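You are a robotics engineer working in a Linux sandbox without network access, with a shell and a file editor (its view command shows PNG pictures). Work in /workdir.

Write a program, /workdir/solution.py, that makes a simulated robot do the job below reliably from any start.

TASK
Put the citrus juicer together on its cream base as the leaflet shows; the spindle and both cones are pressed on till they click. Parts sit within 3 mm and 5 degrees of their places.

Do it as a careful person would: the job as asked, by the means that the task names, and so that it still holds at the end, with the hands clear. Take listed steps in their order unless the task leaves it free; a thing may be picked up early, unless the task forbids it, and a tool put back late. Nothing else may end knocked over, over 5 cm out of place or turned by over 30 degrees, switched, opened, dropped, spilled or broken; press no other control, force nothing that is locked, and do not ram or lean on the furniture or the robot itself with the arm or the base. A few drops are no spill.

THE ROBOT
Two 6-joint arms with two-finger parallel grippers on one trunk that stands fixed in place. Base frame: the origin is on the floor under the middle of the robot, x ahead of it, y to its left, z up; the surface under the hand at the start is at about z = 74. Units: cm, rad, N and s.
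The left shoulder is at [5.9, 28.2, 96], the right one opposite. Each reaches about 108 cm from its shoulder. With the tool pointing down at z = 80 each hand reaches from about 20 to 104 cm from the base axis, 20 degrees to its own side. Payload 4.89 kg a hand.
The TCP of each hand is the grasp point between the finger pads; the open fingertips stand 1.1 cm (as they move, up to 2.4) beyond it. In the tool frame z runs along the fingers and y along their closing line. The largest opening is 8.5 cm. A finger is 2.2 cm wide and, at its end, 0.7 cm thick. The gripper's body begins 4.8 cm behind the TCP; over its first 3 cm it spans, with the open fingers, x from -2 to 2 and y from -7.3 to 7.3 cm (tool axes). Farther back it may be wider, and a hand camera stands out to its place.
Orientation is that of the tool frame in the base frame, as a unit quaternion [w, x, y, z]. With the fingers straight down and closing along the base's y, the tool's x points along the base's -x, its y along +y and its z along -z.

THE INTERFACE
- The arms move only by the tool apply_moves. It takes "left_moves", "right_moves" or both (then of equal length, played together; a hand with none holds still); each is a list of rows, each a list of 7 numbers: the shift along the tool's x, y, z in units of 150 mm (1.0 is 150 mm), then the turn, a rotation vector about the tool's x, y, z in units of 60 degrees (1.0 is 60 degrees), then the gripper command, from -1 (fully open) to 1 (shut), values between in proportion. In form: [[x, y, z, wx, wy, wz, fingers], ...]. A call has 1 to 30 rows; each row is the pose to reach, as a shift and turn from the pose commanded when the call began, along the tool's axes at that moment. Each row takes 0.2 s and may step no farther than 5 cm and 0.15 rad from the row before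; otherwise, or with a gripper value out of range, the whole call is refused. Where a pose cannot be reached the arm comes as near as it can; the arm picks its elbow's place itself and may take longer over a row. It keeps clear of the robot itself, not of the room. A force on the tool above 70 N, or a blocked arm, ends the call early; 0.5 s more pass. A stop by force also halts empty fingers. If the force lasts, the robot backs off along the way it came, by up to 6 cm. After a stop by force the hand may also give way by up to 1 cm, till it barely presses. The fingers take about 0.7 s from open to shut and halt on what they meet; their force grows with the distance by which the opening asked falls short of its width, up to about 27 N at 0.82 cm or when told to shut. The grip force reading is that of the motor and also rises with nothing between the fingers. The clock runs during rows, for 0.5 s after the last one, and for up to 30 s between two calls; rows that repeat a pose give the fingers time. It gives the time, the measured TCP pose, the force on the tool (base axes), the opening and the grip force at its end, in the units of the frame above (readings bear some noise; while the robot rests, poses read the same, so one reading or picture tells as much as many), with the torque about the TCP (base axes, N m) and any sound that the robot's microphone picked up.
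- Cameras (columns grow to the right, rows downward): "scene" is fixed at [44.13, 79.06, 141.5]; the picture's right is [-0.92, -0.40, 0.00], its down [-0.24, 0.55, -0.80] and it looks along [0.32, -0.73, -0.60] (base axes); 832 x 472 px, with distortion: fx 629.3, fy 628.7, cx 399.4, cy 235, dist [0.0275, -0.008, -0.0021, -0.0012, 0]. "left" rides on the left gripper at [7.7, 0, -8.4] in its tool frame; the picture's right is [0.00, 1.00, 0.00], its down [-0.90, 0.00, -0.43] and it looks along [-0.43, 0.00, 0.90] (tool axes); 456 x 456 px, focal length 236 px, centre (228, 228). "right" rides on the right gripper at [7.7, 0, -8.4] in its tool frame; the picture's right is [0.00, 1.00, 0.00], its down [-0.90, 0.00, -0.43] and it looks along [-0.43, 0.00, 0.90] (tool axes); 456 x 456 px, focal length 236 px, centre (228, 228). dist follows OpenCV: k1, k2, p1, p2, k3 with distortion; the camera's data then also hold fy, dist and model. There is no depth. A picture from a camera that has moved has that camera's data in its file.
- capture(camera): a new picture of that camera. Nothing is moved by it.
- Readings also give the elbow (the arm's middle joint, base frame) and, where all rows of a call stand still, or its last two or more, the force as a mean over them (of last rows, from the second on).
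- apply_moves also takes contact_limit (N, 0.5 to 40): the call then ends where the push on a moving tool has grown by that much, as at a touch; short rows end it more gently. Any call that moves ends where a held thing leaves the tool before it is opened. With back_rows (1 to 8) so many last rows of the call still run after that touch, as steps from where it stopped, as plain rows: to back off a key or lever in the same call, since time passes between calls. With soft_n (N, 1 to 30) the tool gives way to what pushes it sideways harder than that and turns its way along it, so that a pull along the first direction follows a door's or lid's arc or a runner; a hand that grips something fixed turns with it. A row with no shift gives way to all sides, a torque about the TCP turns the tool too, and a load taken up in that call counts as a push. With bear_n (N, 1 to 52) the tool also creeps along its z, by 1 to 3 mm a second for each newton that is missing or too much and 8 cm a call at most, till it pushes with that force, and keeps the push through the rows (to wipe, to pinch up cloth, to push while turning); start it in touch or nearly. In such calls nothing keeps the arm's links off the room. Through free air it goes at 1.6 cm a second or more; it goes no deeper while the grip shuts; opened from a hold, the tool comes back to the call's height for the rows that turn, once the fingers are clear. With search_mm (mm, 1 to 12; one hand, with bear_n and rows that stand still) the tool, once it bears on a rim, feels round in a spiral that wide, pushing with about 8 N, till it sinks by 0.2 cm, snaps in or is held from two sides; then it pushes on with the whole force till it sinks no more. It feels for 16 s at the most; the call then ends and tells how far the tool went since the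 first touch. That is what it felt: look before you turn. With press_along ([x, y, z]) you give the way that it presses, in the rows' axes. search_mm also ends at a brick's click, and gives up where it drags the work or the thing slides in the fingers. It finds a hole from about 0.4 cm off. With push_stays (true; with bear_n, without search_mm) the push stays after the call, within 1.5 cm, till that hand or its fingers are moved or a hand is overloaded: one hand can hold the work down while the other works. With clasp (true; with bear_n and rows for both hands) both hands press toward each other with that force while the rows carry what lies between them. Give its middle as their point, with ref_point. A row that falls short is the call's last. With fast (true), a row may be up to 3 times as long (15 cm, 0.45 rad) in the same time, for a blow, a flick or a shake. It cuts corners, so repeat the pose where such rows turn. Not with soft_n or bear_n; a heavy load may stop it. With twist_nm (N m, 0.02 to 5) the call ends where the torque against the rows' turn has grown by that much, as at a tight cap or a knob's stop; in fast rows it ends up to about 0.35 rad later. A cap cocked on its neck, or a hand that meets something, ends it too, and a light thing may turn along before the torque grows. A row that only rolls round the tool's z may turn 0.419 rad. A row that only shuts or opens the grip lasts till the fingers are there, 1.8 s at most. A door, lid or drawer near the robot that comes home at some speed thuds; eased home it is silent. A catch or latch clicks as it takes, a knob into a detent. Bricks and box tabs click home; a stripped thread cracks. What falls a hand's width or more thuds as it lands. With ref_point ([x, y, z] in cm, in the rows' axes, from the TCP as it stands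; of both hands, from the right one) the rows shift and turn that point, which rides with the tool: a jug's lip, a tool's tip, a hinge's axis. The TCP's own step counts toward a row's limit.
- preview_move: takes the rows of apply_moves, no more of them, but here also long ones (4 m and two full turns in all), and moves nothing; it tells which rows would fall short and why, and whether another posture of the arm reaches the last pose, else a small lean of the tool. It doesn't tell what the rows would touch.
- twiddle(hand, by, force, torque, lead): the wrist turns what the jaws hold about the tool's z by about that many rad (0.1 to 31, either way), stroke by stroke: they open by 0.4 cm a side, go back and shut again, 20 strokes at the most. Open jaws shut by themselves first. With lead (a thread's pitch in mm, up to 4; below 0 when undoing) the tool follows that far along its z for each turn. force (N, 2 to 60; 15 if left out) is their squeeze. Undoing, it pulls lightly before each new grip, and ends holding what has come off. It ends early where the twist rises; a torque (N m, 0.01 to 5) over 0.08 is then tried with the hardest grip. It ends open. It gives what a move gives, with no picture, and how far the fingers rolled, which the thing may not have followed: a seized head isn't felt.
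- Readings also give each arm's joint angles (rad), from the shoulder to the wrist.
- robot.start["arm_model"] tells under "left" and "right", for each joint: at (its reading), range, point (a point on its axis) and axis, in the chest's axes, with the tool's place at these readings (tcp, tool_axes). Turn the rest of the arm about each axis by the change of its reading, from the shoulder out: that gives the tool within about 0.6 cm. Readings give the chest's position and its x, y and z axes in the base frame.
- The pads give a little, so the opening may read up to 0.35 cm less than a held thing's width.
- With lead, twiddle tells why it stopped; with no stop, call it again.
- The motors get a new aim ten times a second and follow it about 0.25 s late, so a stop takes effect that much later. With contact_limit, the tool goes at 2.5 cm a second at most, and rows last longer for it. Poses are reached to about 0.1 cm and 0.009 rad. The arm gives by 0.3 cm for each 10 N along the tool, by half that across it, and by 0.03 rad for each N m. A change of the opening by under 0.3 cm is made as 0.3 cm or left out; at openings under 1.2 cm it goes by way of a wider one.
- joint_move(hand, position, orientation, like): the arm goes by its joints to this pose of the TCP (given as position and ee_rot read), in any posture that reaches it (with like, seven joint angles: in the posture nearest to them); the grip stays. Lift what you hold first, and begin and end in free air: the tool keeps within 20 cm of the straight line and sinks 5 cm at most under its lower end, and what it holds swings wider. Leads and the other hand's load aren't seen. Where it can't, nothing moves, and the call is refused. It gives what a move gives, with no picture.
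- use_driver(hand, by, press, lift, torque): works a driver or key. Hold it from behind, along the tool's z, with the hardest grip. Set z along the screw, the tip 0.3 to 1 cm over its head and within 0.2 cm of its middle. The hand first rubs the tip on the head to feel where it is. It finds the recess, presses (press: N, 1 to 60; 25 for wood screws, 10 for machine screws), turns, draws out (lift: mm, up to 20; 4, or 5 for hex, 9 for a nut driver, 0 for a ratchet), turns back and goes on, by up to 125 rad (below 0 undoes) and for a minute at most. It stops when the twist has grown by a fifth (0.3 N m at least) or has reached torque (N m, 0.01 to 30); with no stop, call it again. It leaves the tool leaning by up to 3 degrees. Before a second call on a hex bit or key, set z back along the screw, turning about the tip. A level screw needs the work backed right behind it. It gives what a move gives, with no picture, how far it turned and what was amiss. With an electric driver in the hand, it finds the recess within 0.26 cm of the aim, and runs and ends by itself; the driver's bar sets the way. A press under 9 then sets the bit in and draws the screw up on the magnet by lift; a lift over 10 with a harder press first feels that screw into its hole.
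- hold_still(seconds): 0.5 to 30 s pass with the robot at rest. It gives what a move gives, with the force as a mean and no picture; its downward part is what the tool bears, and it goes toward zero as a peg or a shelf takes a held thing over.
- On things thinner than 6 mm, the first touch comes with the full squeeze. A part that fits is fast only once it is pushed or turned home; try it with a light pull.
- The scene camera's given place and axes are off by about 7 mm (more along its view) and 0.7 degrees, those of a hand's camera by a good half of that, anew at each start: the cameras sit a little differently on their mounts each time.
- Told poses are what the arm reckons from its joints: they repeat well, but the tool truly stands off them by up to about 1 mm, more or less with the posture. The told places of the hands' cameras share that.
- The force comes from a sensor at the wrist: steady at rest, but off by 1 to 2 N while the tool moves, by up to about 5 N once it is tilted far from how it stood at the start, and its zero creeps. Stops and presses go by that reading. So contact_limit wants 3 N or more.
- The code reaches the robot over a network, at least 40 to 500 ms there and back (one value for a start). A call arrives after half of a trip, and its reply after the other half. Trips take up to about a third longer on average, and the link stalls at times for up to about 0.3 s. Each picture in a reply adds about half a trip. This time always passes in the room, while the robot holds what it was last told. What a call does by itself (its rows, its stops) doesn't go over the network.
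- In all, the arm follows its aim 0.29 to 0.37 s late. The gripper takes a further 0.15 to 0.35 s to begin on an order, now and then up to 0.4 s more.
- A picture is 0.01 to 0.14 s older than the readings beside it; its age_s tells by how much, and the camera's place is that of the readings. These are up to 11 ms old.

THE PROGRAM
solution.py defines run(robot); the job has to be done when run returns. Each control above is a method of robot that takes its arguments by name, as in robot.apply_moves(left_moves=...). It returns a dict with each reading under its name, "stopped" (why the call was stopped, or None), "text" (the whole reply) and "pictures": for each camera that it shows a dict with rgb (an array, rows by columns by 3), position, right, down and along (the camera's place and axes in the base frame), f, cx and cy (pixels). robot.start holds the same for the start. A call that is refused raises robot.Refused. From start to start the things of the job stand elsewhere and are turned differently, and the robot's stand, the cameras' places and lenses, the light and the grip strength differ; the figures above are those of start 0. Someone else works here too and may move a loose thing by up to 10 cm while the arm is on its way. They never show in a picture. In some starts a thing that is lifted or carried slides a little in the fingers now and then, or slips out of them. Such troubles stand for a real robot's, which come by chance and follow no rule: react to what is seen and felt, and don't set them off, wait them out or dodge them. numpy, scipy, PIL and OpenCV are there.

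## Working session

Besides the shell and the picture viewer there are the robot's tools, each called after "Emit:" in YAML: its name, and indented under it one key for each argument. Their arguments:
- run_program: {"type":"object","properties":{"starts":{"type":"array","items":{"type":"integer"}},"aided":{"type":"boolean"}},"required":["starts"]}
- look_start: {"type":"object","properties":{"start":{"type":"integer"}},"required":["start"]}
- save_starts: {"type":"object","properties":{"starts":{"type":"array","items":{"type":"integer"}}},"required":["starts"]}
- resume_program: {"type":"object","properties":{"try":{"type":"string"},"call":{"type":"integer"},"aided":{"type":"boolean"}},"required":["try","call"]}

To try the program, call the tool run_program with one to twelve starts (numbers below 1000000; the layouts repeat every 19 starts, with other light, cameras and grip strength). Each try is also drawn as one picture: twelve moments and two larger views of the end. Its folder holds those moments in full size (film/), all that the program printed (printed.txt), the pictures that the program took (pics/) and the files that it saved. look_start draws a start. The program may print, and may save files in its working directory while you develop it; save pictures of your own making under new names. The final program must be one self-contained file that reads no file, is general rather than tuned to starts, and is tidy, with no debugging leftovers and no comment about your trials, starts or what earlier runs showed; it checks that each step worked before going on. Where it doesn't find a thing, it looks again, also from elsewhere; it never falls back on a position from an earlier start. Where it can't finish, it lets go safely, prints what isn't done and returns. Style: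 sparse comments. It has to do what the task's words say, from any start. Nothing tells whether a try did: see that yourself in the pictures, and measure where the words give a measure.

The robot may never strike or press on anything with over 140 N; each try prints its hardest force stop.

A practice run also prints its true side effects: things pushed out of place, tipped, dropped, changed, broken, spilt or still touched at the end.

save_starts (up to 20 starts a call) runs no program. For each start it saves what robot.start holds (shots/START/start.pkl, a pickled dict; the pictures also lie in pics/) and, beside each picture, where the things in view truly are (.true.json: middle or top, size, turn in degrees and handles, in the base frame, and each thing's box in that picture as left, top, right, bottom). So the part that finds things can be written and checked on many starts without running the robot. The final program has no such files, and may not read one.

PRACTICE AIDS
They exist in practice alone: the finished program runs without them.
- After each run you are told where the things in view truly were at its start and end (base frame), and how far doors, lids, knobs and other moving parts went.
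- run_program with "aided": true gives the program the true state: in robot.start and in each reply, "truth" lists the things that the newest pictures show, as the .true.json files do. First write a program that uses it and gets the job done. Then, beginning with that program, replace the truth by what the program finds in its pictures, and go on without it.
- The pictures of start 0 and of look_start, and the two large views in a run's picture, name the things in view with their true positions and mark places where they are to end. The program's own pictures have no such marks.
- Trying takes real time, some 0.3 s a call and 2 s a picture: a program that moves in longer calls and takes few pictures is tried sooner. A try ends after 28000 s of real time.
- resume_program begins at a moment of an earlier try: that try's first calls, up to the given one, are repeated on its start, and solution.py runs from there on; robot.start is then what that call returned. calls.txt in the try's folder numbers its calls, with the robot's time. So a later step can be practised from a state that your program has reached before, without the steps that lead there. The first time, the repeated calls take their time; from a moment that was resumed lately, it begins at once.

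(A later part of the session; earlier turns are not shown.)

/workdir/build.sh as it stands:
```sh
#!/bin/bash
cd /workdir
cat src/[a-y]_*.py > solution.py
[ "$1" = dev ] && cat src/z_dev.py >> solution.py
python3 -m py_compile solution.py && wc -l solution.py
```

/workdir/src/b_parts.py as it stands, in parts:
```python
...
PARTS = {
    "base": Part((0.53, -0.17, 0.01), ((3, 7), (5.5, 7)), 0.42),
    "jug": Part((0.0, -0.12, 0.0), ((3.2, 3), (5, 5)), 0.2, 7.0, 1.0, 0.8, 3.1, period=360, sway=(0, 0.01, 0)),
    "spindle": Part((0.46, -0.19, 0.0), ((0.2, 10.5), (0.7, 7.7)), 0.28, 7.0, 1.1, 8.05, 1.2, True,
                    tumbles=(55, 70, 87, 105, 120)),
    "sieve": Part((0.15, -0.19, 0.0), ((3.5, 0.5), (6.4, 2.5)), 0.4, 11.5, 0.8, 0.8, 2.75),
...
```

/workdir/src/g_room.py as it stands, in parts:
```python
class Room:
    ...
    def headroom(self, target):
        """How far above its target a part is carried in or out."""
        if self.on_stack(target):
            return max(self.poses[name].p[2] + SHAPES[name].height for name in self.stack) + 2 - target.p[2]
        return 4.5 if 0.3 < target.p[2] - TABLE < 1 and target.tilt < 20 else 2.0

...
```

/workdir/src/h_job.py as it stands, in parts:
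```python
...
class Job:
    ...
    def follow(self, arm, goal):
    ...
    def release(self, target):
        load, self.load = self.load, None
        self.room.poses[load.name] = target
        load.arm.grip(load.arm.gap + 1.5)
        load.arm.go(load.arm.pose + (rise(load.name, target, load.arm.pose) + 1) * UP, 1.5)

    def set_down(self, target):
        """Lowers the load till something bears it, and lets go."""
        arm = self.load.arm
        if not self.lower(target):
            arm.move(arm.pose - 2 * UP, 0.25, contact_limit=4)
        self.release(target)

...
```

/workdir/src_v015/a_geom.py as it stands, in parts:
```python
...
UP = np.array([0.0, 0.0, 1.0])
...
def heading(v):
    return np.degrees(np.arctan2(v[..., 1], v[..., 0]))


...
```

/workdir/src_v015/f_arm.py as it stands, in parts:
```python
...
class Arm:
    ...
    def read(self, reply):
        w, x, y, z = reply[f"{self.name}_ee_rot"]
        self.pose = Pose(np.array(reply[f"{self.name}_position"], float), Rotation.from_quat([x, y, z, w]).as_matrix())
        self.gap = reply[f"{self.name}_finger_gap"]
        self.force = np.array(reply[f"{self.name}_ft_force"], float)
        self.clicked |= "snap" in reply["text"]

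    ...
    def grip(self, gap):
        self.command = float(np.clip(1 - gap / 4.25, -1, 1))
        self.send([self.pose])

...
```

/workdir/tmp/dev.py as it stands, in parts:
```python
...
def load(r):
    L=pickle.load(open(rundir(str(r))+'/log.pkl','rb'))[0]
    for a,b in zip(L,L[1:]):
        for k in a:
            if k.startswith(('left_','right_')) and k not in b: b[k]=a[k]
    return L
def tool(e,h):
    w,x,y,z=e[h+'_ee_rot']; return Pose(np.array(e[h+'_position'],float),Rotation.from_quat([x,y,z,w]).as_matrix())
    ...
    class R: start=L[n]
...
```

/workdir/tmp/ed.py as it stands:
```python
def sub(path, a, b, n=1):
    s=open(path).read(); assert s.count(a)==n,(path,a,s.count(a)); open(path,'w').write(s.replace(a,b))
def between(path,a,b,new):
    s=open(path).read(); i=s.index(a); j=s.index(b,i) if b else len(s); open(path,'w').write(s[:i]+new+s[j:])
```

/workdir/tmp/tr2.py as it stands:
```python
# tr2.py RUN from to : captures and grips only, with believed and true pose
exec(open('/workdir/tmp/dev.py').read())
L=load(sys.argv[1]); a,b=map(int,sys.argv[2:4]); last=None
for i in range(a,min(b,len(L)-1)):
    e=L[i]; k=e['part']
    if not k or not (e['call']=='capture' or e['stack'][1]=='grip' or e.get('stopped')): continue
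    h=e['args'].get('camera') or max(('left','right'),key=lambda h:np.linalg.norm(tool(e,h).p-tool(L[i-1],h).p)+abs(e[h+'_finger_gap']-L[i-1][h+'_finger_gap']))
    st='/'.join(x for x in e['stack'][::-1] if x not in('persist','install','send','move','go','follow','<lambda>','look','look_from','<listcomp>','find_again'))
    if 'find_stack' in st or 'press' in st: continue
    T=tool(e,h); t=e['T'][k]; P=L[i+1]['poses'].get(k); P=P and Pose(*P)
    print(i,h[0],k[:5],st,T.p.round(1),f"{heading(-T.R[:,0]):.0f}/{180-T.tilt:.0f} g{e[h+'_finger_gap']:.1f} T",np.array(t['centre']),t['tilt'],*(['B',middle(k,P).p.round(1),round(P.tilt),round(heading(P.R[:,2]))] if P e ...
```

View /workdir/tmp/m.png

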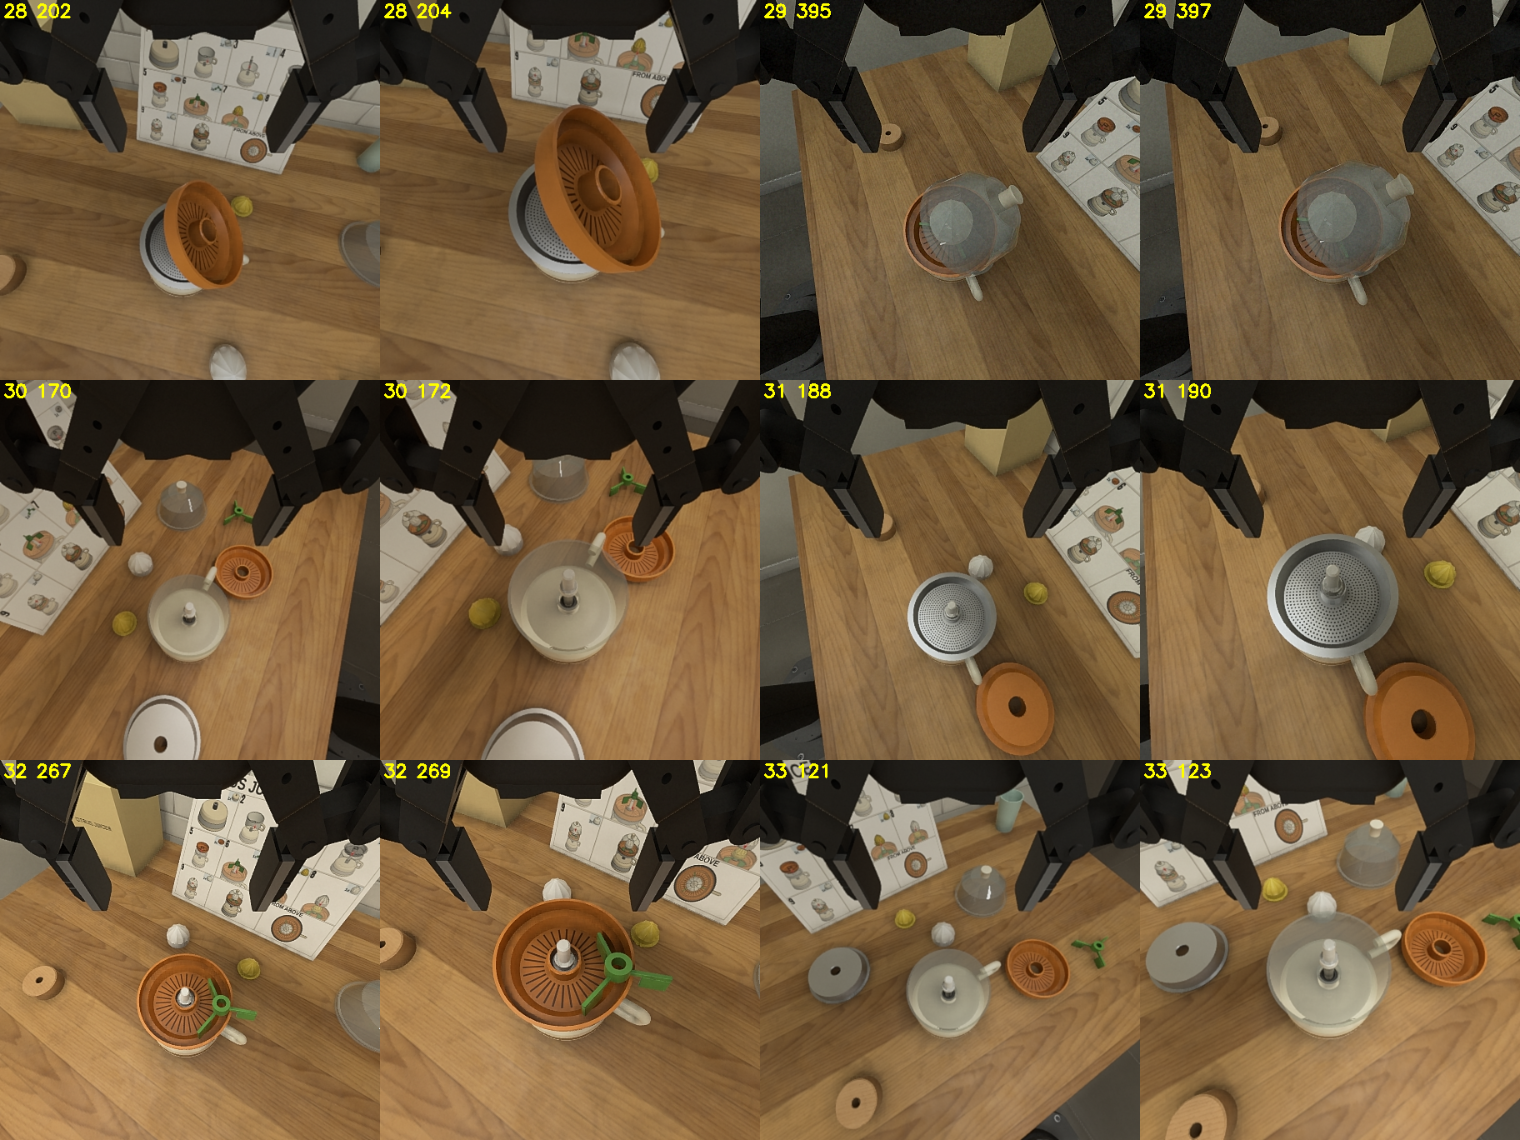

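```bash
cd /workdir && cat tmp/drops.py; ls runs | awk -F_ '{print $1}' | uniq -c | tr '\n' ';'; du -sh runs; df -h . | tail -1; grep -l "slipped" runs/*/printed.txt | wc -l
```

```text
# drops.py RUN.. : drops, slides and moves
exec(open('/workdir/tmp/dev.py').read())
for r in sys.argv[1:]:
  L=load(r); out=[]
  for a,b in zip(L,L[1:]):
    st='/'.join(x for x in b['stack'][::-1] if x not in('persist','install','send','move','go','follow'))
    if b.get('stopped') and 'left the tool' in b['stopped'] and b.get('load'):
        k=b['load'][0]; h=b['load'][3]; t=next((c['T'][k] for c in L[b['n']+3:b['n']+4]),b['T'][k])
        out.append(f"DROP {b['n']} {k} {st} tool {tool(a,h).p}->{tool(b,h).p} from {b['load'][4]} to {np.array(t['centre'])} tilt {t['tilt']}")
    for k,t in b['T'].items():
        if k in a['T']:
            d=np.array(t['centre'])-a['T'][k]['centre']
            held=(b.get('load') and b['load'][0]==k) or (a.get('load') and a['load'][0]==k)
            if np.linalg.norm(d)>1.5 and not held: out.append(f"MOVE {b['n']} {k} {np.array(a['T'][k]['centre'])}->{np.array(t['centre'])} {st}")
    if b['call']=='capture' and b['stack'][1]=='bring' and b['n']+1<len(L) and L[b['n']+1]['load']:
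        k=b['load'][0]; n=L[b['n']+1]; s=n['load'][1]-b['load'][1]; err=n['poses'][k][0]-tpose(b['T'][k]).p
        if np.linalg.norm(s)>0.3 or np.linalg.norm(err)>0.25: out.append(f"SLIDE {b['n']} {k} {s} err {err} tilt {Pose(*n['poses'][k]).tilt:.1f}/{b['T'][k]['tilt']}")
    if b.get('stopped') and 'lower' in b['stack'] and b['load']:
        k=b['load'][0]; z=b['T'][k]['foot_top_z'][0]-74-PARTS[k].seat
        if z>0.45: out.append(f"CATCH {b['n']} {k} {z:.1f}")
    if 'leant' in b['text']: out.append(f"LEANT {b['n']} {st}")
  print('==',r,*out,sep='\n  ')
      1 002;      1 003;      1 004;      1 005;      2 006;      1 007;      8 008;      1 009;      6 010;      3 012;      6 013;      8 014;     10 015;      4 016;      4 017;      4 018;      1 019;      6 020;5.9G	runs
/dev/vda        252G  7.4G   74G  10% /
10
```

```bash
cd /workdir && cat > tmp/realdrops.py <<'E'
# realdrops.py RUNGLOB.. : where in the carry real slips happened
exec(open('/workdir/tmp/dev.py').read())
tot=0
for d in sorted(sum((glob.glob('runs/'+g) for g in sys.argv[1:]),[])):
  try: L=load(d)
  except Exception as x: continue
  tot+=1
  for a,b in zip(L,L[1:]):
    if b.get('stopped') and 'left the tool' in b['stopped'] and b.get('load'):
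        k=b['load'][0]; h=b['load'][3]; t=next((c['T'][k] for c in L[b['n']+4:b['n']+5]),b['T'][k])
        g=max(e['n'] for e in L[:b['n']] if 'grip' in e['stack']); p0=tool(L[g],h).p; p=tool(b,h).p; base=np.array(b['T']['base']['centre'])
        print(d[5:],k,'dt %.1f up %.1f across %.1f tobase %.1f'%(b['t']-L[g]['t'],p[2]-p0[2],np.linalg.norm((p-p0)[:2]),np.linalg.norm((p-base)[:2])),'tilt',t['tilt'],'z',t['centre'][2],'calls',b['n']-g,b['stopped'][:18])
  del L
print(tot)
E
timeout 550 python3 tmp/realdrops.py '01*' '02*'
```

```text
Traceback (most recent call last):
  File "/workdir/tmp/realdrops.py", line 10, in <module>
    k=b['load'][0]; h=b['load'][3]; t=next((c['T'][k] for c in L[b['n']+4:b['n']+5]),b['T'][k])
                      ~~~~~~~~~^^^
IndexError: tuple index out of range
```

```bash
cd /workdir && sed -i "s/h=b\['load'\]\[3\]; t=next/h=b['load'][3] if len(b['load'])>3 else ('left' if '(left' in b['stopped'] else 'right'); t=next/" tmp/realdrops.py && timeout 550 python3 tmp/realdrops.py '01*' '02*'
```

```text
010_start1 paddle dt 3.5 up 12.0 across 0.1 tobase 46.9 tilt 0 z 75.6 calls 3 stopped in row 5 (
010_start1 large cone dt 3.8 up 15.7 across 0.0 tobase 17.1 tilt 132 z 76.2 calls 3 stopped in row 6 (
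012_start0 jug dt 2.1 up 2.2 across 0.0 tobase 26.8 tilt 0 z 77.2 calls 1 stopped in row 3 (
012_start0 jug dt 2.9 up 11.0 across 0.0 tobase 27.0 tilt 0 z 77.2 calls 2 stopped in row 4 (
013_start1 large cone dt 4.3 up 20.2 across 0.1 tobase 17.1 tilt 125 z 76.3 calls 2 stopped in row 9 (
013_start4 sieve dt 2.8 up 12.6 across 0.1 tobase 22.9 tilt 0 z 75.2 calls 2 stopped in row 5 (
013_start5 sieve dt 1.7 up 2.0 across 0.0 tobase 20.5 tilt 0 z 75.2 calls 1 stopped in row 3 (
013_start5 lid dt 4.0 up 15.8 across 0.0 tobase 36.8 tilt 0 z 79.0 calls 2 stopped in row 7 (
014_start1 basket dt 1.7 up 2.0 across 0.0 tobase 24.3 tilt 0 z 75.7 calls 1 stopped in row 3 (
014_start10 basket dt 4.3 up 12.4 across 3.1 tobase 21.4 tilt 0 z 75.7 calls 3 stopped in row 5 (
014_start10 paddle dt 3.1 up 13.0 across 0.1 tobase 26.3 tilt 0 z 75.6 calls 2 stopped in row 5 (
014_start10 paddle dt 4.0 up 20.4 across 0.1 tobase 25.3 tilt 0 z 75.6 calls 2 stopped in row 8 (
014_start10 lid dt 93.2 up 23.4 across 2.5 tobase 32.0 tilt 0 z 79.0 calls 65 stopped in row 15 
014_start13 small cone dt 3.9 up 19.3 across 0.0 tobase 18.4 tilt 0 z 75.8 calls 2 stopped in row 8 (
014_start16 small cone dt 3.2 up 10.1 across 0.0 tobase 14.1 tilt 0 z 75.8 calls 2 stopped in row 4 (
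015_start29 sieve dt 6.0 up 20.3 across 10.1 tobase 10.1 tilt 0 z 75.2 calls 3 stopped in row 5 (
020_start29 sieve dt 3.5 up 13.0 across 0.1 tobase 20.2 tilt 0 z 75.2 calls 2 stopped in row 5 (
020_start30 jug dt 2.7 up 10.2 across 0.1 tobase 39.9 tilt 0 z 77.2 calls 2 stopped in row 4 (
52
```

```bash
cd /workdir && ./build.sh dev && rm -rf src_v020 && cp -r src src_v020
cat tmp/ends.py
```

```text
1376 solution.py
# ends.py RUN.. : true offsets from the base axis at the inspect and at the end, and the inspect's estimate
exec(open('/workdir/tmp/dev.py').read())
S={k:[] for k in ORDER}
for r in sys.argv[1:]:
    L=load(r); T=L[-1]['T']; b=tpose(T['base']).p
    for i,e in enumerate(L[:-1]):
        if e['call']=='capture' and e['stack'][1]=='inspect':
            k=e['part']; n=L[i+1]['poses']; est=n[k][0]-n['base'][0]; tr=tpose(e['T'][k]).p-tpose(e['T']['base']).p
            S[k].append([np.hypot(*tr[:2]),np.hypot(*est[:2]),np.hypot(*(est-tr)[:2]),np.hypot(*(tpose(T[k]).p-b)[:2]),np.hypot(*(n['base'][0]-tpose(e['T']['base']).p)[:2])])
for k,v in S.items():
    v=np.array(v); print(f'{k:11s}',len(v),'true,est,err,end,base err: mean',v.mean(0),'max',v.max(0))
```

Emit:
run_program:
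  starts: [42,43,44,45,46,47,48,49,50,51,52,53]
  aided: true

```text
start 42: the program ran to its end; ended at 457 s after 263 calls; force stops 0; side effects: none; picture: runs/021_start42/film.png
truly, at the start (base frame, cm): juicer base middle [72.6, -4.8, 78.6], turned -97.0 degrees; juice jug middle [86.9, 36.2, 77.2], turned 176.0 degrees; fine sieve middle [85.5, 14.1, 75.2], turned -20.0 degrees; pulp basket middle [77.6, -26.6, 75.7], turned -90.0 degrees; pulp paddle middle [71.2, -49.7, 75.6], turned -97.0 degrees; dome lid middle [96.3, -36.3, 79.0], turned -58.0 degrees; drive spindle middle [66.1, 16.1, 80.0], turned -66.0 degrees; small cone middle [64.6, -19.5, 75.8], turned 171.0 degrees; large cone middle [91.4, -6.1, 76.8], turned 176.0 degrees; spindle block middle [66.1, 16.1, 75.7], turned -66.0 degrees
truly, at the end (base frame, cm): juicer base middle [72.6, -4.8, 78.6], turned -97.0 degrees; juice jug middle [72.7, -7.0, 84.2], turned -91.0 degrees; fine sieve middle [72.6, -4.8, 86.7], turned -40.0 degrees; pulp basket middle [72.5, -4.9, 88.0], turned -70.0 degrees; pulp paddle middle [72.6, -5.9, 88.7], turned -90.0 degrees; dome lid middle [72.6, -4.8, 93.9], turned -38.0 degrees; drive spindle middle [72.6, -4.8, 86.5], turned -77.0 degrees; small cone middle [72.6, -4.8, 92.2], turned -159.0 degrees; large cone middle [72.6, -4.8, 93.4], turned 157.0 degrees

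start 43: the program ran to its end; ended at 427 s after 256 calls; force stops 0; side effects: none; picture: runs/021_start43/film.png
truly, at the start (base frame, cm): juicer base middle [72.6, 5.1, 78.6], turned -87.0 degrees; juice jug middle [87.4, 44.3, 77.2], turned -85.0 degrees; fine sieve middle [82.6, 23.2, 75.2], turned -178.0 degrees; pulp basket middle [71.2, -12.8, 75.7], turned -87.0 degrees; pulp paddle middle [67.0, -38.3, 75.6], turned 40.0 degrees; dome lid middle [88.6, -27.8, 79.0], turned 102.0 degrees; drive spindle middle [64.7, 34.2, 80.0], turned -104.0 degrees; small cone middle [54.1, -20.3, 75.8], turned 44.0 degrees; large cone middle [88.9, -1.4, 76.8], turned -127.0 degrees; spindle block middle [64.7, 34.2, 75.7], turned -104.0 degrees
truly, at the end (base frame, cm): juicer base middle [72.6, 5.1, 78.6], turned -87.0 degrees; juice jug middle [72.5, 2.9, 84.2], turned -89.0 degrees; fine sieve middle [72.5, 5.1, 86.7], turned 162.0 degrees; pulp basket middle [72.5, 5.2, 88.0], turned -88.0 degrees; pulp paddle middle [73.4, 5.7, 88.7], turned 32.0 degrees; dome lid middle [72.5, 5.2, 93.9], turned 132.0 degrees; small cone middle [72.6, 5.1, 92.2], turned 68.0 degrees; large cone middle [72.6, 5.1, 93.4], turned -126.0 degrees; spindle block middle [64.7, 34.2, 75.7], turned -104.0 degrees

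start 44: the program ran to its end; ended at 867 s after 438 calls; force stops 0; side effects: none; picture: runs/021_start44/film.png
truly, at the start (base frame, cm): juicer base middle [72.2, -4.1, 78.6], turned -91.0 degrees; juice jug middle [92.1, 24.3, 77.2], turned 88.0 degrees; fine sieve middle [75.4, 16.9, 75.2], turned -88.0 degrees; pulp basket middle [77.2, -21.8, 75.7], turned -5.0 degrees; pulp paddle middle [68.2, -40.1, 75.6], turned 135.0 degrees; dome lid middle [86.6, -46.3, 79.0], turned -116.0 degrees; drive spindle middle [61.3, 13.7, 80.0], turned -90.0 degrees; small cone middle [91.4, -14.2, 75.8], turned 50.0 degrees; large cone middle [93.4, -0.2, 76.8], turned 11.0 degrees; spindle block middle [61.3, 13.7, 75.7], turned -90.0 degrees
truly, at the end (base frame, cm): juicer base middle [72.2, -4.1, 78.6], turned -91.0 degrees; juice jug middle [72.3, -6.2, 84.2], turned -90.0 degrees; fine sieve middle [72.2, -4.1, 86.7], turned -108.0 degrees; pulp basket middle [72.2, -4.1, 88.0], turned 5.0 degrees; pulp paddle middle [71.2, -3.6, 88.7], turned 150.0 degrees; dome lid middle [72.1, -4.1, 93.9], turned -86.0 degrees; drive spindle middle [72.2, -4.1, 86.5], turned -107.0 degrees; small cone middle [72.2, -4.1, 92.2], turned 52.0 degrees; large cone middle [72.2, -4.1, 93.4], turned 39.0 degrees
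jug: it is not where it was
jug: it slipped out of the hand
basket: it slipped out of the hand
large cone: it slipped out of the hand
large cone: it came to rest on nothing

start 45: the program ran to its end; ended at 465 s after 257 calls; force stops 0; side effects: none; picture: runs/021_start45/film.png
truly, at the start (base frame, cm): juicer base middle [62.1, 0.2, 78.6], turned 87.0 degrees; juice jug middle [84.3, 34.5, 77.2], turned 92.0 degrees; fine sieve middle [67.2, 17.4, 75.2], turned -98.0 degrees; pulp basket middle [75.0, -17.1, 75.7], turned 11.0 degrees; pulp paddle middle [79.9, -35.0, 75.6], turned -150.0 degrees; dome lid middle [95.5, -32.5, 79.0], turned 92.0 degrees; drive spindle middle [58.6, 31.6, 80.0], turned -60.0 degrees; small cone middle [82.1, 8.2, 75.8], turned -139.0 degrees; large cone middle [88.1, -0.8, 76.8], turned -23.0 degrees; spindle block middle [58.6, 31.6, 75.7], turned -60.0 degrees
truly, at the end (base frame, cm): juicer base middle [62.1, 0.2, 78.6], turned 87.0 degrees; juice jug middle [62.1, -2.0, 84.2], turned -92.0 degrees; fine sieve middle [62.2, 0.2, 86.7], turned -118.0 degrees; pulp basket middle [62.1, 0.3, 88.0], turned 31.0 degrees; pulp paddle middle [62.1, -0.9, 88.7], turned -91.0 degrees; dome lid middle [62.1, 0.1, 93.9], turned 122.0 degrees; small cone middle [62.1, 0.2, 92.2], turned -158.0 degrees; large cone middle [62.1, 0.2, 93.4], turned -13.0 degrees; spindle block middle [58.6, 31.5, 75.7], turned -60.0 degrees

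start 46: the program ran to its end; ended at 456 s after 257 calls; force stops 0; side effects: none; picture: runs/021_start46/film.png
truly, at the start (base frame, cm): juicer base middle [79.2, -1.9, 78.6], turned -78.0 degrees; juice jug middle [96.3, 21.7, 77.2], turned 80.0 degrees; fine sieve middle [80.5, 17.5, 75.2], turned -90.0 degrees; pulp basket middle [68.6, -24.4, 75.7], turned 30.0 degrees; pulp paddle middle [80.0, -43.1, 75.6], turned -52.0 degrees; dome lid middle [96.5, -27.9, 79.0], turned -89.0 degrees; drive spindle middle [66.5, 29.1, 80.0], turned -59.0 degrees; small cone middle [98.1, -13.8, 75.8], turned -59.0 degrees; large cone middle [59.9, 8.0, 76.8], turned 179.0 degrees; spindle block middle [66.5, 29.1, 75.7], turned -59.0 degrees
truly, at the end (base frame, cm): juicer base middle [79.2, -1.9, 78.6], turned -78.0 degrees; juice jug middle [79.2, -4.1, 84.2], turned -92.0 degrees; fine sieve middle [79.2, -1.9, 86.7], turned -100.0 degrees; pulp basket middle [79.2, -1.9, 88.0], turned 50.0 degrees; pulp paddle middle [80.1, -1.3, 88.7], turned 30.0 degrees; dome lid middle [79.1, -1.8, 93.9], turned -69.0 degrees; drive spindle middle [79.2, -1.9, 86.5], turned -79.0 degrees; small cone middle [79.2, -1.9, 92.2], turned -79.0 degrees; large cone middle [79.2, -1.9, 93.4], turned 170.0 degrees; spindle block middle [66.5, 29.1, 75.7], turned -59.0 degrees

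start 47: the program ran to its end; ended at 645 s after 310 calls; force stops 0; side effects: none; picture: runs/021_start47/film.png
truly, at the start (base frame, cm): juicer base middle [80.4, 9.6, 78.6], turned -85.0 degrees; juice jug middle [93.6, 46.2, 77.2], turned 100.0 degrees; fine sieve middle [69.1, 27.4, 75.2], turned 90.0 degrees; pulp basket middle [80.9, -10.9, 75.7], turned -98.0 degrees; pulp paddle middle [65.0, -24.7, 75.6], turned 70.0 degrees; dome lid middle [90.3, -32.3, 79.0], turned -13.0 degrees; drive spindle middle [69.7, 42.5, 80.0], turned -96.0 degrees; small cone middle [95.3, -2.1, 75.8], turned 59.0 degrees; large cone middle [102.6, 12.7, 76.8], turned -4.0 degrees; spindle block middle [69.7, 42.5, 75.7], turned -96.0 degrees
truly, at the end (base frame, cm): juicer base middle [80.4, 9.6, 78.6], turned -85.0 degrees; juice jug middle [80.3, 7.4, 84.2], turned -92.0 degrees; fine sieve middle [80.3, 9.6, 86.7], turned 100.0 degrees; pulp basket middle [80.3, 9.5, 88.0], turned -68.0 degrees; pulp paddle middle [79.4, 10.1, 88.7], turned 149.0 degrees; dome lid middle [80.3, 9.6, 93.9], turned 17.0 degrees; large cone middle [80.4, 9.6, 93.4], turned 12.0 degrees
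sieve: it slipped out of the hand

start 48: the program ran to its end; ended at 467 s after 273 calls; force stops 0; side effects: none; picture: runs/021_start48/film.png
truly, at the start (base frame, cm): juicer base middle [71.7, -1.4, 78.6], turned -88.0 degrees; juice jug middle [89.3, 40.3, 77.2], turned -134.0 degrees; fine sieve middle [66.0, 18.0, 75.2], turned -86.0 degrees; pulp basket middle [72.8, -19.6, 75.7], turned 171.0 degrees; pulp paddle middle [93.9, -13.4, 75.6], turned 166.0 degrees; dome lid middle [91.4, -29.4, 79.0], turned -83.0 degrees; drive spindle middle [67.7, 31.4, 80.0], turned -113.0 degrees; small cone middle [88.8, 0.2, 75.8], turned 161.0 degrees; large cone middle [78.9, 21.8, 76.8], turned 165.0 degrees; spindle block middle [67.7, 31.4, 75.7], turned -113.0 degrees
truly, at the end (base frame, cm): juicer base middle [65.6, 2.6, 78.6], turned -87.0 degrees; juice jug middle [65.6, 0.4, 84.2], turned -90.0 degrees; fine sieve middle [65.6, 2.6, 86.7], turned -86.0 degrees; pulp basket middle [65.5, 2.5, 88.0], turned -170.0 degrees; pulp paddle middle [64.6, 3.1, 88.7], turned 150.0 degrees; dome lid middle [65.5, 2.5, 93.9], turned -53.0 degrees; large cone middle [65.6, 2.6, 93.4], turned 156.0 degrees; spindle block middle [67.7, 31.4, 75.7], turned -113.0 degrees

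start 49: the program ran to its end; ended at 483 s after 278 calls; force stops 0; side effects: none; picture: runs/021_start49/film.png
truly, at the start (base frame, cm): juicer base middle [75.0, 4.9, 78.6], turned -89.0 degrees; juice jug middle [89.2, 43.6, 77.2], turned 120.0 degrees; fine sieve middle [67.6, 25.1, 75.2], turned 88.0 degrees; pulp basket middle [69.1, -12.3, 75.7], turned 78.0 degrees; pulp paddle middle [75.6, -29.1, 75.6], turned -179.0 degrees; dome lid middle [92.0, -24.0, 79.0], turned -94.0 degrees; drive spindle middle [72.5, 38.4, 80.0], turned -94.0 degrees; small cone middle [96.3, 5.2, 75.8], turned -19.0 degrees; large cone middle [92.9, -3.1, 76.8], turned 85.0 degrees; spindle block middle [72.5, 38.4, 75.7], turned -94.0 degrees
truly, at the end (base frame, cm): juicer base middle [75.0, 4.9, 78.6], turned -89.0 degrees; juice jug middle [75.0, 2.7, 84.2], turned -92.0 degrees; fine sieve middle [75.0, 4.9, 86.7], turned 68.0 degrees; pulp basket middle [75.1, 4.9, 88.0], turned 88.0 degrees; pulp paddle middle [74.1, 5.5, 88.7], turned 149.0 degrees; dome lid middle [75.0, 4.9, 93.9], turned -74.0 degrees; small cone middle [75.0, 4.9, 92.2], turned 9.0 degrees; large cone middle [75.0, 4.9, 93.4], turned 82.0 degrees; spindle block middle [72.5, 38.4, 75.7], turned -94.0 degrees

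start 50: the program ran to its end; ended at 514 s after 260 calls; force stops 0; side effects: none; picture: runs/021_start50/film.png
truly, at the start (base frame, cm): juicer base middle [66.8, -5.8, 78.6], turned -179.0 degrees; juice jug middle [86.4, 25.1, 77.2], turned 98.0 degrees; fine sieve middle [67.4, 12.7, 75.2], turned 180.0 degrees; pulp basket middle [69.0, -22.5, 75.7], turned 1.0 degrees; pulp paddle middle [63.0, -39.6, 75.6], turned 26.0 degrees; dome lid middle [79.1, -46.7, 79.0], turned 90.0 degrees; drive spindle middle [60.5, 25.7, 80.0], turned -113.0 degrees; small cone middle [88.1, -6.9, 75.8], turned -173.0 degrees; large cone middle [79.2, 4.1, 76.8], turned 92.0 degrees; spindle block middle [60.5, 25.7, 75.7], turned -113.0 degrees
truly, at the end (base frame, cm): juicer base middle [66.8, -5.8, 78.6], turned -179.0 degrees; juice jug middle [66.7, -8.0, 84.2], turned -92.0 degrees; fine sieve middle [66.9, -5.8, 86.7], turned 170.0 degrees; pulp basket middle [66.9, -5.9, 88.0], turned -39.0 degrees; pulp paddle middle [67.8, -5.3, 88.7], turned 30.0 degrees; dome lid middle [66.9, -5.8, 93.9], turned 120.0 degrees; large cone middle [66.8, -5.8, 93.4], turned 72.0 degrees; spindle block middle [60.5, 25.7, 75.7], turned -113.0 degrees

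start 51: the program ran to its end; ended at 533 s after 312 calls; force stops 0; side effects: none; picture: runs/021_start51/film.png
truly, at the start (base frame, cm): juicer base middle [76.0, 0.0, 78.6], turned -90.0 degrees; juice jug middle [88.3, 39.1, 77.2], turned 162.0 degrees; fine sieve middle [71.3, 17.3, 75.2], turned -171.0 degrees; pulp basket middle [63.5, -17.4, 75.7], turned 89.0 degrees; pulp paddle middle [79.2, -29.2, 75.6], turned -67.0 degrees; dome lid middle [96.7, -33.7, 79.0], turned 105.0 degrees; drive spindle middle [65.8, 30.9, 80.0], turned -93.0 degrees; small cone middle [93.3, -7.0, 75.8], turned -17.0 degrees; large cone middle [92.0, 12.2, 76.8], turned -137.0 degrees; spindle block middle [65.8, 30.9, 75.7], turned -93.0 degrees
truly, at the end (base frame, cm): juicer base middle [71.1, -4.1, 78.6], turned -89.0 degrees; juice jug middle [71.2, -6.3, 84.2], turned -87.0 degrees; fine sieve middle [71.1, -4.1, 86.7], turned 154.0 degrees; pulp basket middle [71.1, -4.1, 88.0], turned 39.0 degrees; pulp paddle middle [71.1, -5.2, 88.7], turned -90.0 degrees; dome lid middle [71.0, -4.1, 93.9], turned 125.0 degrees; large cone middle [71.1, -4.1, 93.4], turned -157.0 degrees; spindle block middle [65.8, 30.9, 75.7], turned -93.0 degrees
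sieve: it slipped out of the hand

start 52: the program ran to its end; ended at 495 s after 281 calls; force stops 0; side effects: none; picture: runs/021_start52/film.png
truly, at the start (base frame, cm): juicer base middle [69.6, 4.7, 78.6], turned -179.0 degrees; juice jug middle [87.4, 43.5, 77.2], turned 102.0 degrees; fine sieve middle [84.1, 22.8, 75.2], turned -110.0 degrees; pulp basket middle [65.9, -16.4, 75.7], turned 3.0 degrees; pulp paddle middle [63.6, -31.9, 75.6], turned 37.0 degrees; dome lid middle [91.0, -18.2, 79.0], turned -85.0 degrees; drive spindle middle [62.4, 26.9, 80.0], turned -103.0 degrees; small cone middle [94.3, 3.9, 75.8], turned 99.0 degrees; large cone middle [84.8, -2.5, 76.8], turned -91.0 degrees; spindle block middle [62.4, 26.9, 75.7], turned -103.0 degrees
truly, at the end (base frame, cm): juicer base middle [69.6, 4.7, 78.6], turned -179.0 degrees; juice jug middle [69.5, 2.5, 84.2], turned -91.0 degrees; fine sieve middle [69.6, 4.8, 86.7], turned -130.0 degrees; pulp basket middle [69.6, 4.7, 88.0], turned 23.0 degrees; pulp paddle middle [70.6, 5.3, 88.7], turned 30.0 degrees; dome lid middle [69.6, 4.7, 93.9], turned -65.0 degrees; small cone middle [69.6, 4.7, 92.2], turned 99.0 degrees; large cone middle [69.6, 4.7, 93.4], turned -81.0 degrees; spindle block middle [62.4, 26.9, 75.7], turned -103.0 degrees
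jug: it is not where it was

start 53: the program ran to its end; ended at 710 s after 348 calls; force stops 0; side effects: none; picture: runs/021_start53/film.png
truly, at the start (base frame, cm): juicer base middle [69.9, -4.7, 78.6], turned -84.0 degrees; juice jug middle [87.0, 21.8, 77.2], turned 81.0 degrees; fine sieve middle [70.5, 12.5, 75.2], turned -90.0 degrees; pulp basket middle [73.6, -23.7, 75.7], turned -64.0 degrees; pulp paddle middle [50.2, -33.1, 75.6], turned 51.0 degrees; dome lid middle [86.6, -45.2, 79.0], turned 92.0 degrees; drive spindle middle [65.1, 24.7, 80.0], turned -89.0 degrees; small cone middle [87.4, -8.1, 75.8], turned 109.0 degrees; large cone middle [53.0, 9.0, 76.8], turned 173.0 degrees; spindle block middle [65.1, 24.7, 75.7], turned -89.0 degrees; juicer carton middle [108.0, 42.0, 86.0], turned -84.0 degrees
truly, at the end (base frame, cm): juicer base middle [69.9, -4.6, 78.6], turned -84.0 degrees; juice jug middle [69.9, -6.8, 84.2], turned -91.0 degrees; fine sieve middle [69.9, -4.6, 86.7], turned -100.0 degrees; pulp basket middle [70.0, -4.6, 88.0], turned -103.0 degrees; pulp paddle middle [69.0, -4.1, 88.7], turned 151.0 degrees; dome lid middle [70.0, -4.7, 93.9], turned 123.0 degrees; drive spindle middle [69.9, -4.6, 86.5], turned -119.0 degrees; large cone middle [69.9, -4.6, 93.4], turned 152.0 degrees
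jug: it is not where it was
basket: it slipped out of the hand
paddle: it slipped out of the hand
```

```bash
cd /workdir && timeout 400 python3 tmp/realdrops.py '021*'; python3 tmp/tr2.py 021_start44 290 420 | grep large | cut -c1-165 | head -60
```

```text
021_start44 jug dt 2.8 up 11.3 across 0.0 tobase 27.6 tilt 0 z 77.2 calls 2 stopped in row 4 (
021_start44 basket dt 4.3 up 14.7 across 3.0 tobase 21.4 tilt 0 z 75.7 calls 3 stopped in row 6 (
021_start44 large cone dt 4.2 up 22.5 across 6.0 tobase 16.9 tilt 132 z 76.2 calls 2 stopped in row 9 (
021_start47 sieve dt 4.3 up 20.4 across 0.1 tobase 21.3 tilt 0 z 75.2 calls 2 stopped in row 8 (
021_start51 sieve dt 3.5 up 18.7 across 0.1 tobase 21.3 tilt 0 z 75.2 calls 2 stopped in row 8 (
021_start53 basket dt 3.3 up 11.8 across 0.1 tobase 19.5 tilt 0 z 75.7 calls 2 stopped in row 5 (
021_start53 paddle dt 6.9 up 20.4 across 18.6 tobase 17.3 tilt 0 z 75.6 calls 3 stopped in row 8 (
12
304 l large put_on [ 71.8  -3.8 100.4] -30/20 g4.3 T [93.4 -0.2 76.8] 0 B [93.5 -0.2 76.8] 0 0 
305 l large put_on/pick/grip [ 71.8  -3.9 100.4] -30/20 g7.5 T [93.4 -0.2 76.8] 0 B [93.5 -0.2 76.8] 0 0 
308 l large put_on/pick/sight [93.2 -0.  86.2] -30/20 g7.5 T [93.4 -0.2 76.8] 0 B [93.4 -0.1 76.9] 0 0 
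310 l large put_on/pick/sight [93.   0.1 83.3] -30/20 g7.5 T [93.4 -0.2 76.8] 0 B [93.4 -0.1 76.9] 0 0 
313 l large put_on/pick/sight [93.1  0.1 76.7] -30/20 g7.5 T [93.4 -0.2 76.8] 0 B [93.4 -0.1 76.9] 0 0 
314 l large put_on/pick/grip [93.   0.1 76.6] -30/20 g5.8 T [93.4 -0.1 76.8] 0 B [93.4 -0.1 76.9] 0 0 
316 l large put_on/bring/travel [87.6  2.7 99.2] -30/20 g4.7 T [83.9  0.6 76.3] 134 B [93.4 -0.1 76.9] 0 0 STOP
319 l large free_hands/set_down/lower [93.1  0.2 76.6] -30/20 g0.0 T [84.   0.6 76.2] 132 B [93.4 -0.1 76.9] 0 18 STOP
320 l large free_hands/grip [93.1  0.2 76.7] -30/20 g1.5 T [84.   0.6 76.2] 132 B [93.4 -0.1 76.9] 0 18 
332 r large find [ 84.  -10.1 108.1] 20/15 g8.5 T [84.   0.6 76.2] 132 B [84.8  1.3 76.8] 0 0 
337 l large find/examine/grip [84.9  1.2 93.8] -68/5 g8.5 T [84.   0.6 76.2] 132 B [84.8  1.3 76.8] 0 0 
338 l large find/examine [84.9  1.2 93.8] -68/5 g8.5 T [84.   0.6 76.2] 132 B [84.8  1.3 76.8] 0 0 
341 l large find/examine [84.8  1.3 89.7] 13/5 g8.5 T [84.   0.6 76.2] 132 B [83.9  0.6 76.3] 132 -156 
342 l large put_on/put_aside/pick/grip [84.8  1.3 89.7] 12/5 g7.5 T [84.   0.6 76.2] 132 B [83.9  0.6 76.3] 132 -156 
346 l large put_on/put_aside/pick/sight [85.1  1.2 86.9] -156/3 g7.5 T [84.   0.6 76.2] 132 B [84.   0.6 76.3] 132 -157 
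348 l large put_on/put_aside/pick/sight [85.1  1.1 83.8] -156/3 g7.5 T [84.   0.6 76.2] 132 B [83.9  0.6 76.3] 131 -156 
351 l large put_on/put_aside/pick/sight [85.2  1.1 78.7] -156/4 g7.5 T [84.   0.6 76.2] 132 B [84.   0.5 76.3] 132 -154 
352 l large put_on/put_aside/pick/grip [85.2  1.1 78.7] -156/4 g5.8 T [84.   0.6 76.2] 132 B [84.   0.5 76.3] 132 -154 
358 l large put_on/put_aside/bring [76.8 19.8 81. ] 150/3 g5.8 T [75.7 20.4 78.5] 135 B [75.5 20.4 78.6] 132 152 
360 l large put_on/put_aside/set_down/lower [76.9 19.7 78.8] 151/3 g5.8 T [75.9 20.3 76.3] 136 B [75.6 20.3 76.1] 132 152 STOP
361 l large put_on/put_aside/set_down/release/grip [76.9 19.7 78.8] 151/3 g7.3 T [76.  19.5 76.3] 122 B [75.6 20.3 76.1] 132 152 
375 l large put_on/put_aside/find/grip [ 80.4  22.9 107.8] 35/15 g8.5 T [76.  19.5 76.3] 121 
376 l large put_on/put_aside/find [ 80.4  22.9 107.8] 35/15 g8.5 T [76.  19.5 76.3] 121 B [76.8 19.1 76.8] 0 0 
379 l large put_on/put_aside/find/examine [76.8 19.1 89.7] -23/0 g8.5 T [76.  19.5 76.3] 121 B [76.8 19.1 76.8] 0 0 
381 l large put_on/put_aside/find/examine [76.9 19.  89.8] 57/0 g8.5 T [76.  19.5 76.3] 121 B [76.  19.6 76.4] 122 141 
382 l large put_on/pick/grip [76.9 19.  89.8] 57/0 g7.5 T [76.  19.5 76.3] 121 B [76.  19.6 76.4] 122 141 
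386 l large put_on/pick/sight [76.  19.6 86.7] 141/57 g7.5 T [76.  19.5 76.3] 121 B [75.9 19.6 76.4] 122 141 
388 l large put_on/pick/sight [75.8 19.6 83.6] 142/57 g7.5 T [76.  19.5 76.3] 121 B [75.9 19.6 76.4] 122 141 
391 l large put_on/pick/sight [75.9 19.6 77.6] 140/57 g7.5 T [76.  19.5 76.3] 121 B [75.8 19.6 76.3] 122 141 
392 l large put_on/pick/grip [75.9 19.6 77.6] 141/57 g5.6 T [76.  19.5 76.3] 121 B [75.8 19.6 76.3] 122 141 
397 l large put_on/bring [71.1 -3.8 98.8] -22/65 g5.6 T [72.2 -4.3 99.3] 1 B [72.1 -4.1 99.4] 1 134 
400 l large put_on/lower [71.  -3.7 93. ] -22/64 g5.6 T [72.2 -4.1 93.5] 0 B [72.1 -4.1 99.4] 1 134 STOP
409 l large put_on/release/grip [71.  -3.6 92.9] -22/65 g7.1 T [72.2 -4.1 93.4] 0 B [72.1 -4.1 93.5] 0 0 
411 l large put_on/inspect [ 71.1  -3.7 100. ] -22/64 g7.1 T [72.2 -4.1 93.4] 0 B [72.1 -4.1 93.5] 0 0 
```

```bash
cd /workdir && cat > tmp/t2.py <<'E'
exec(open('tmp/ed.py').read())
sub('src/h_job.py','''        load = self.load
        if load and load.arm.gap > 0.6 * PARTS[load.name].width:
            self.follow(load.arm, load.origin @ load.held.inverse + (self.room.headroom(load.origin) + 1.5) * UP)
            self.set_down(load.origin)
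        elif load:
            self.room.poses[load.name] = load.arm.pose @ load.held
        self.load = None
''','''        load = self.load
        if load:
            load.arm.grip(0)
            self.room.poses[load.name] = load.arm.pose @ load.held
            if load.arm.gap > 0.6 * PARTS[load.name].width:
                self.follow(load.arm, load.origin @ load.held.inverse + (self.room.headroom(load.origin) + 1.5) * UP)
                self.set_down(load.origin)
        self.load = None
''')
E
python3 tmp/t2.py
cat > tmp/cases.py <<'E'
# cases.py RUN:part .. : save the stack views of a run for offline work
exec(open('/workdir/tmp/dev.py').read())
for a in sys.argv[1:]:
    r,part=a.split(':'); L=load(r)
    c=[e for e in L if e['call']=='capture' and e['part']==part and 'find_stack' in e['stack']]
    pickle.dump((part,c[:9]),open(f'tmp/case_{r}_{part}.pkl','wb')); print(r,part,[(e['n'],round(heading(-tool(e,e['args']['camera']).R[:,0])),round(tool(e,e['args']['camera']).p[2])) for e in c[:9]],c[0]['T'][part])
E
python3 tmp/cases.py 020_start28:basket 020_start29:lid 020_start32:paddle 020_start31:basket 020_start33:sieve
```

```text
020_start28 basket [(202, 12, 110), (204, 11, 99), (242, -59, 110), (244, -59, 99), (284, -23, 110), (286, -23, 99)] {'name': 'pulp basket', 'centre': [80.7, 7.1, 92.2], 'size': [13.6, 13.6, 3.4], 'yaw': -97.0, 'tilt': 43, 'foot_top_z': [85.2, 99.1]}
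020_start29 lid [(395, 67, 110), (397, 67, 107), (429, -3, 110), (431, -3, 107), (463, 32, 110), (465, 32, 107)] {'name': 'dome lid', 'centre': [76.5, -2.0, 92.7], 'size': [14.5, 14.5, 10.0], 'yaw': -63.0, 'tilt': 45, 'foot_top_z': [81.9, 103.4]}
020_start32 paddle [(267, 31, 110), (269, 31, 99), (321, 66, 110), (323, 66, 99), (365, -4, 110), (367, -4, 99)] {'name': 'pulp paddle', 'centre': [77.5, -6.3, 89.5], 'size': [7.4, 8.5, 3.3], 'yaw': -71.0, 'tilt': 12, 'foot_top_z': [86.7, 92.3]}
020_start31 basket [(188, 66, 110), (190, 66, 99), (226, -4, 110), (228, -4, 99), (268, 30, 110), (270, 31, 99)] {'name': 'pulp basket', 'centre': [71.4, -23.1, 75.7], 'size': [13.6, 13.6, 3.4], 'yaw': 63.0, 'tilt': 180, 'foot_top_z': [74.0, 77.4]}
020_start33 sieve [(121, -30, 110), (123, -30, 99), (168, 5, 110), (170, 4, 99), (203, -65, 110), (205, -65, 99), (229, -30, 110), (231, -30, 99), (267, 4, 110)] {'name': 'fine sieve', 'centre': [88.0, 23.5, 75.2], 'size': [13.6, 13.6, 2.5], 'yaw': 10.0, 'tilt': 180, 'foot_top_z': [74.0, 76.5]}
```

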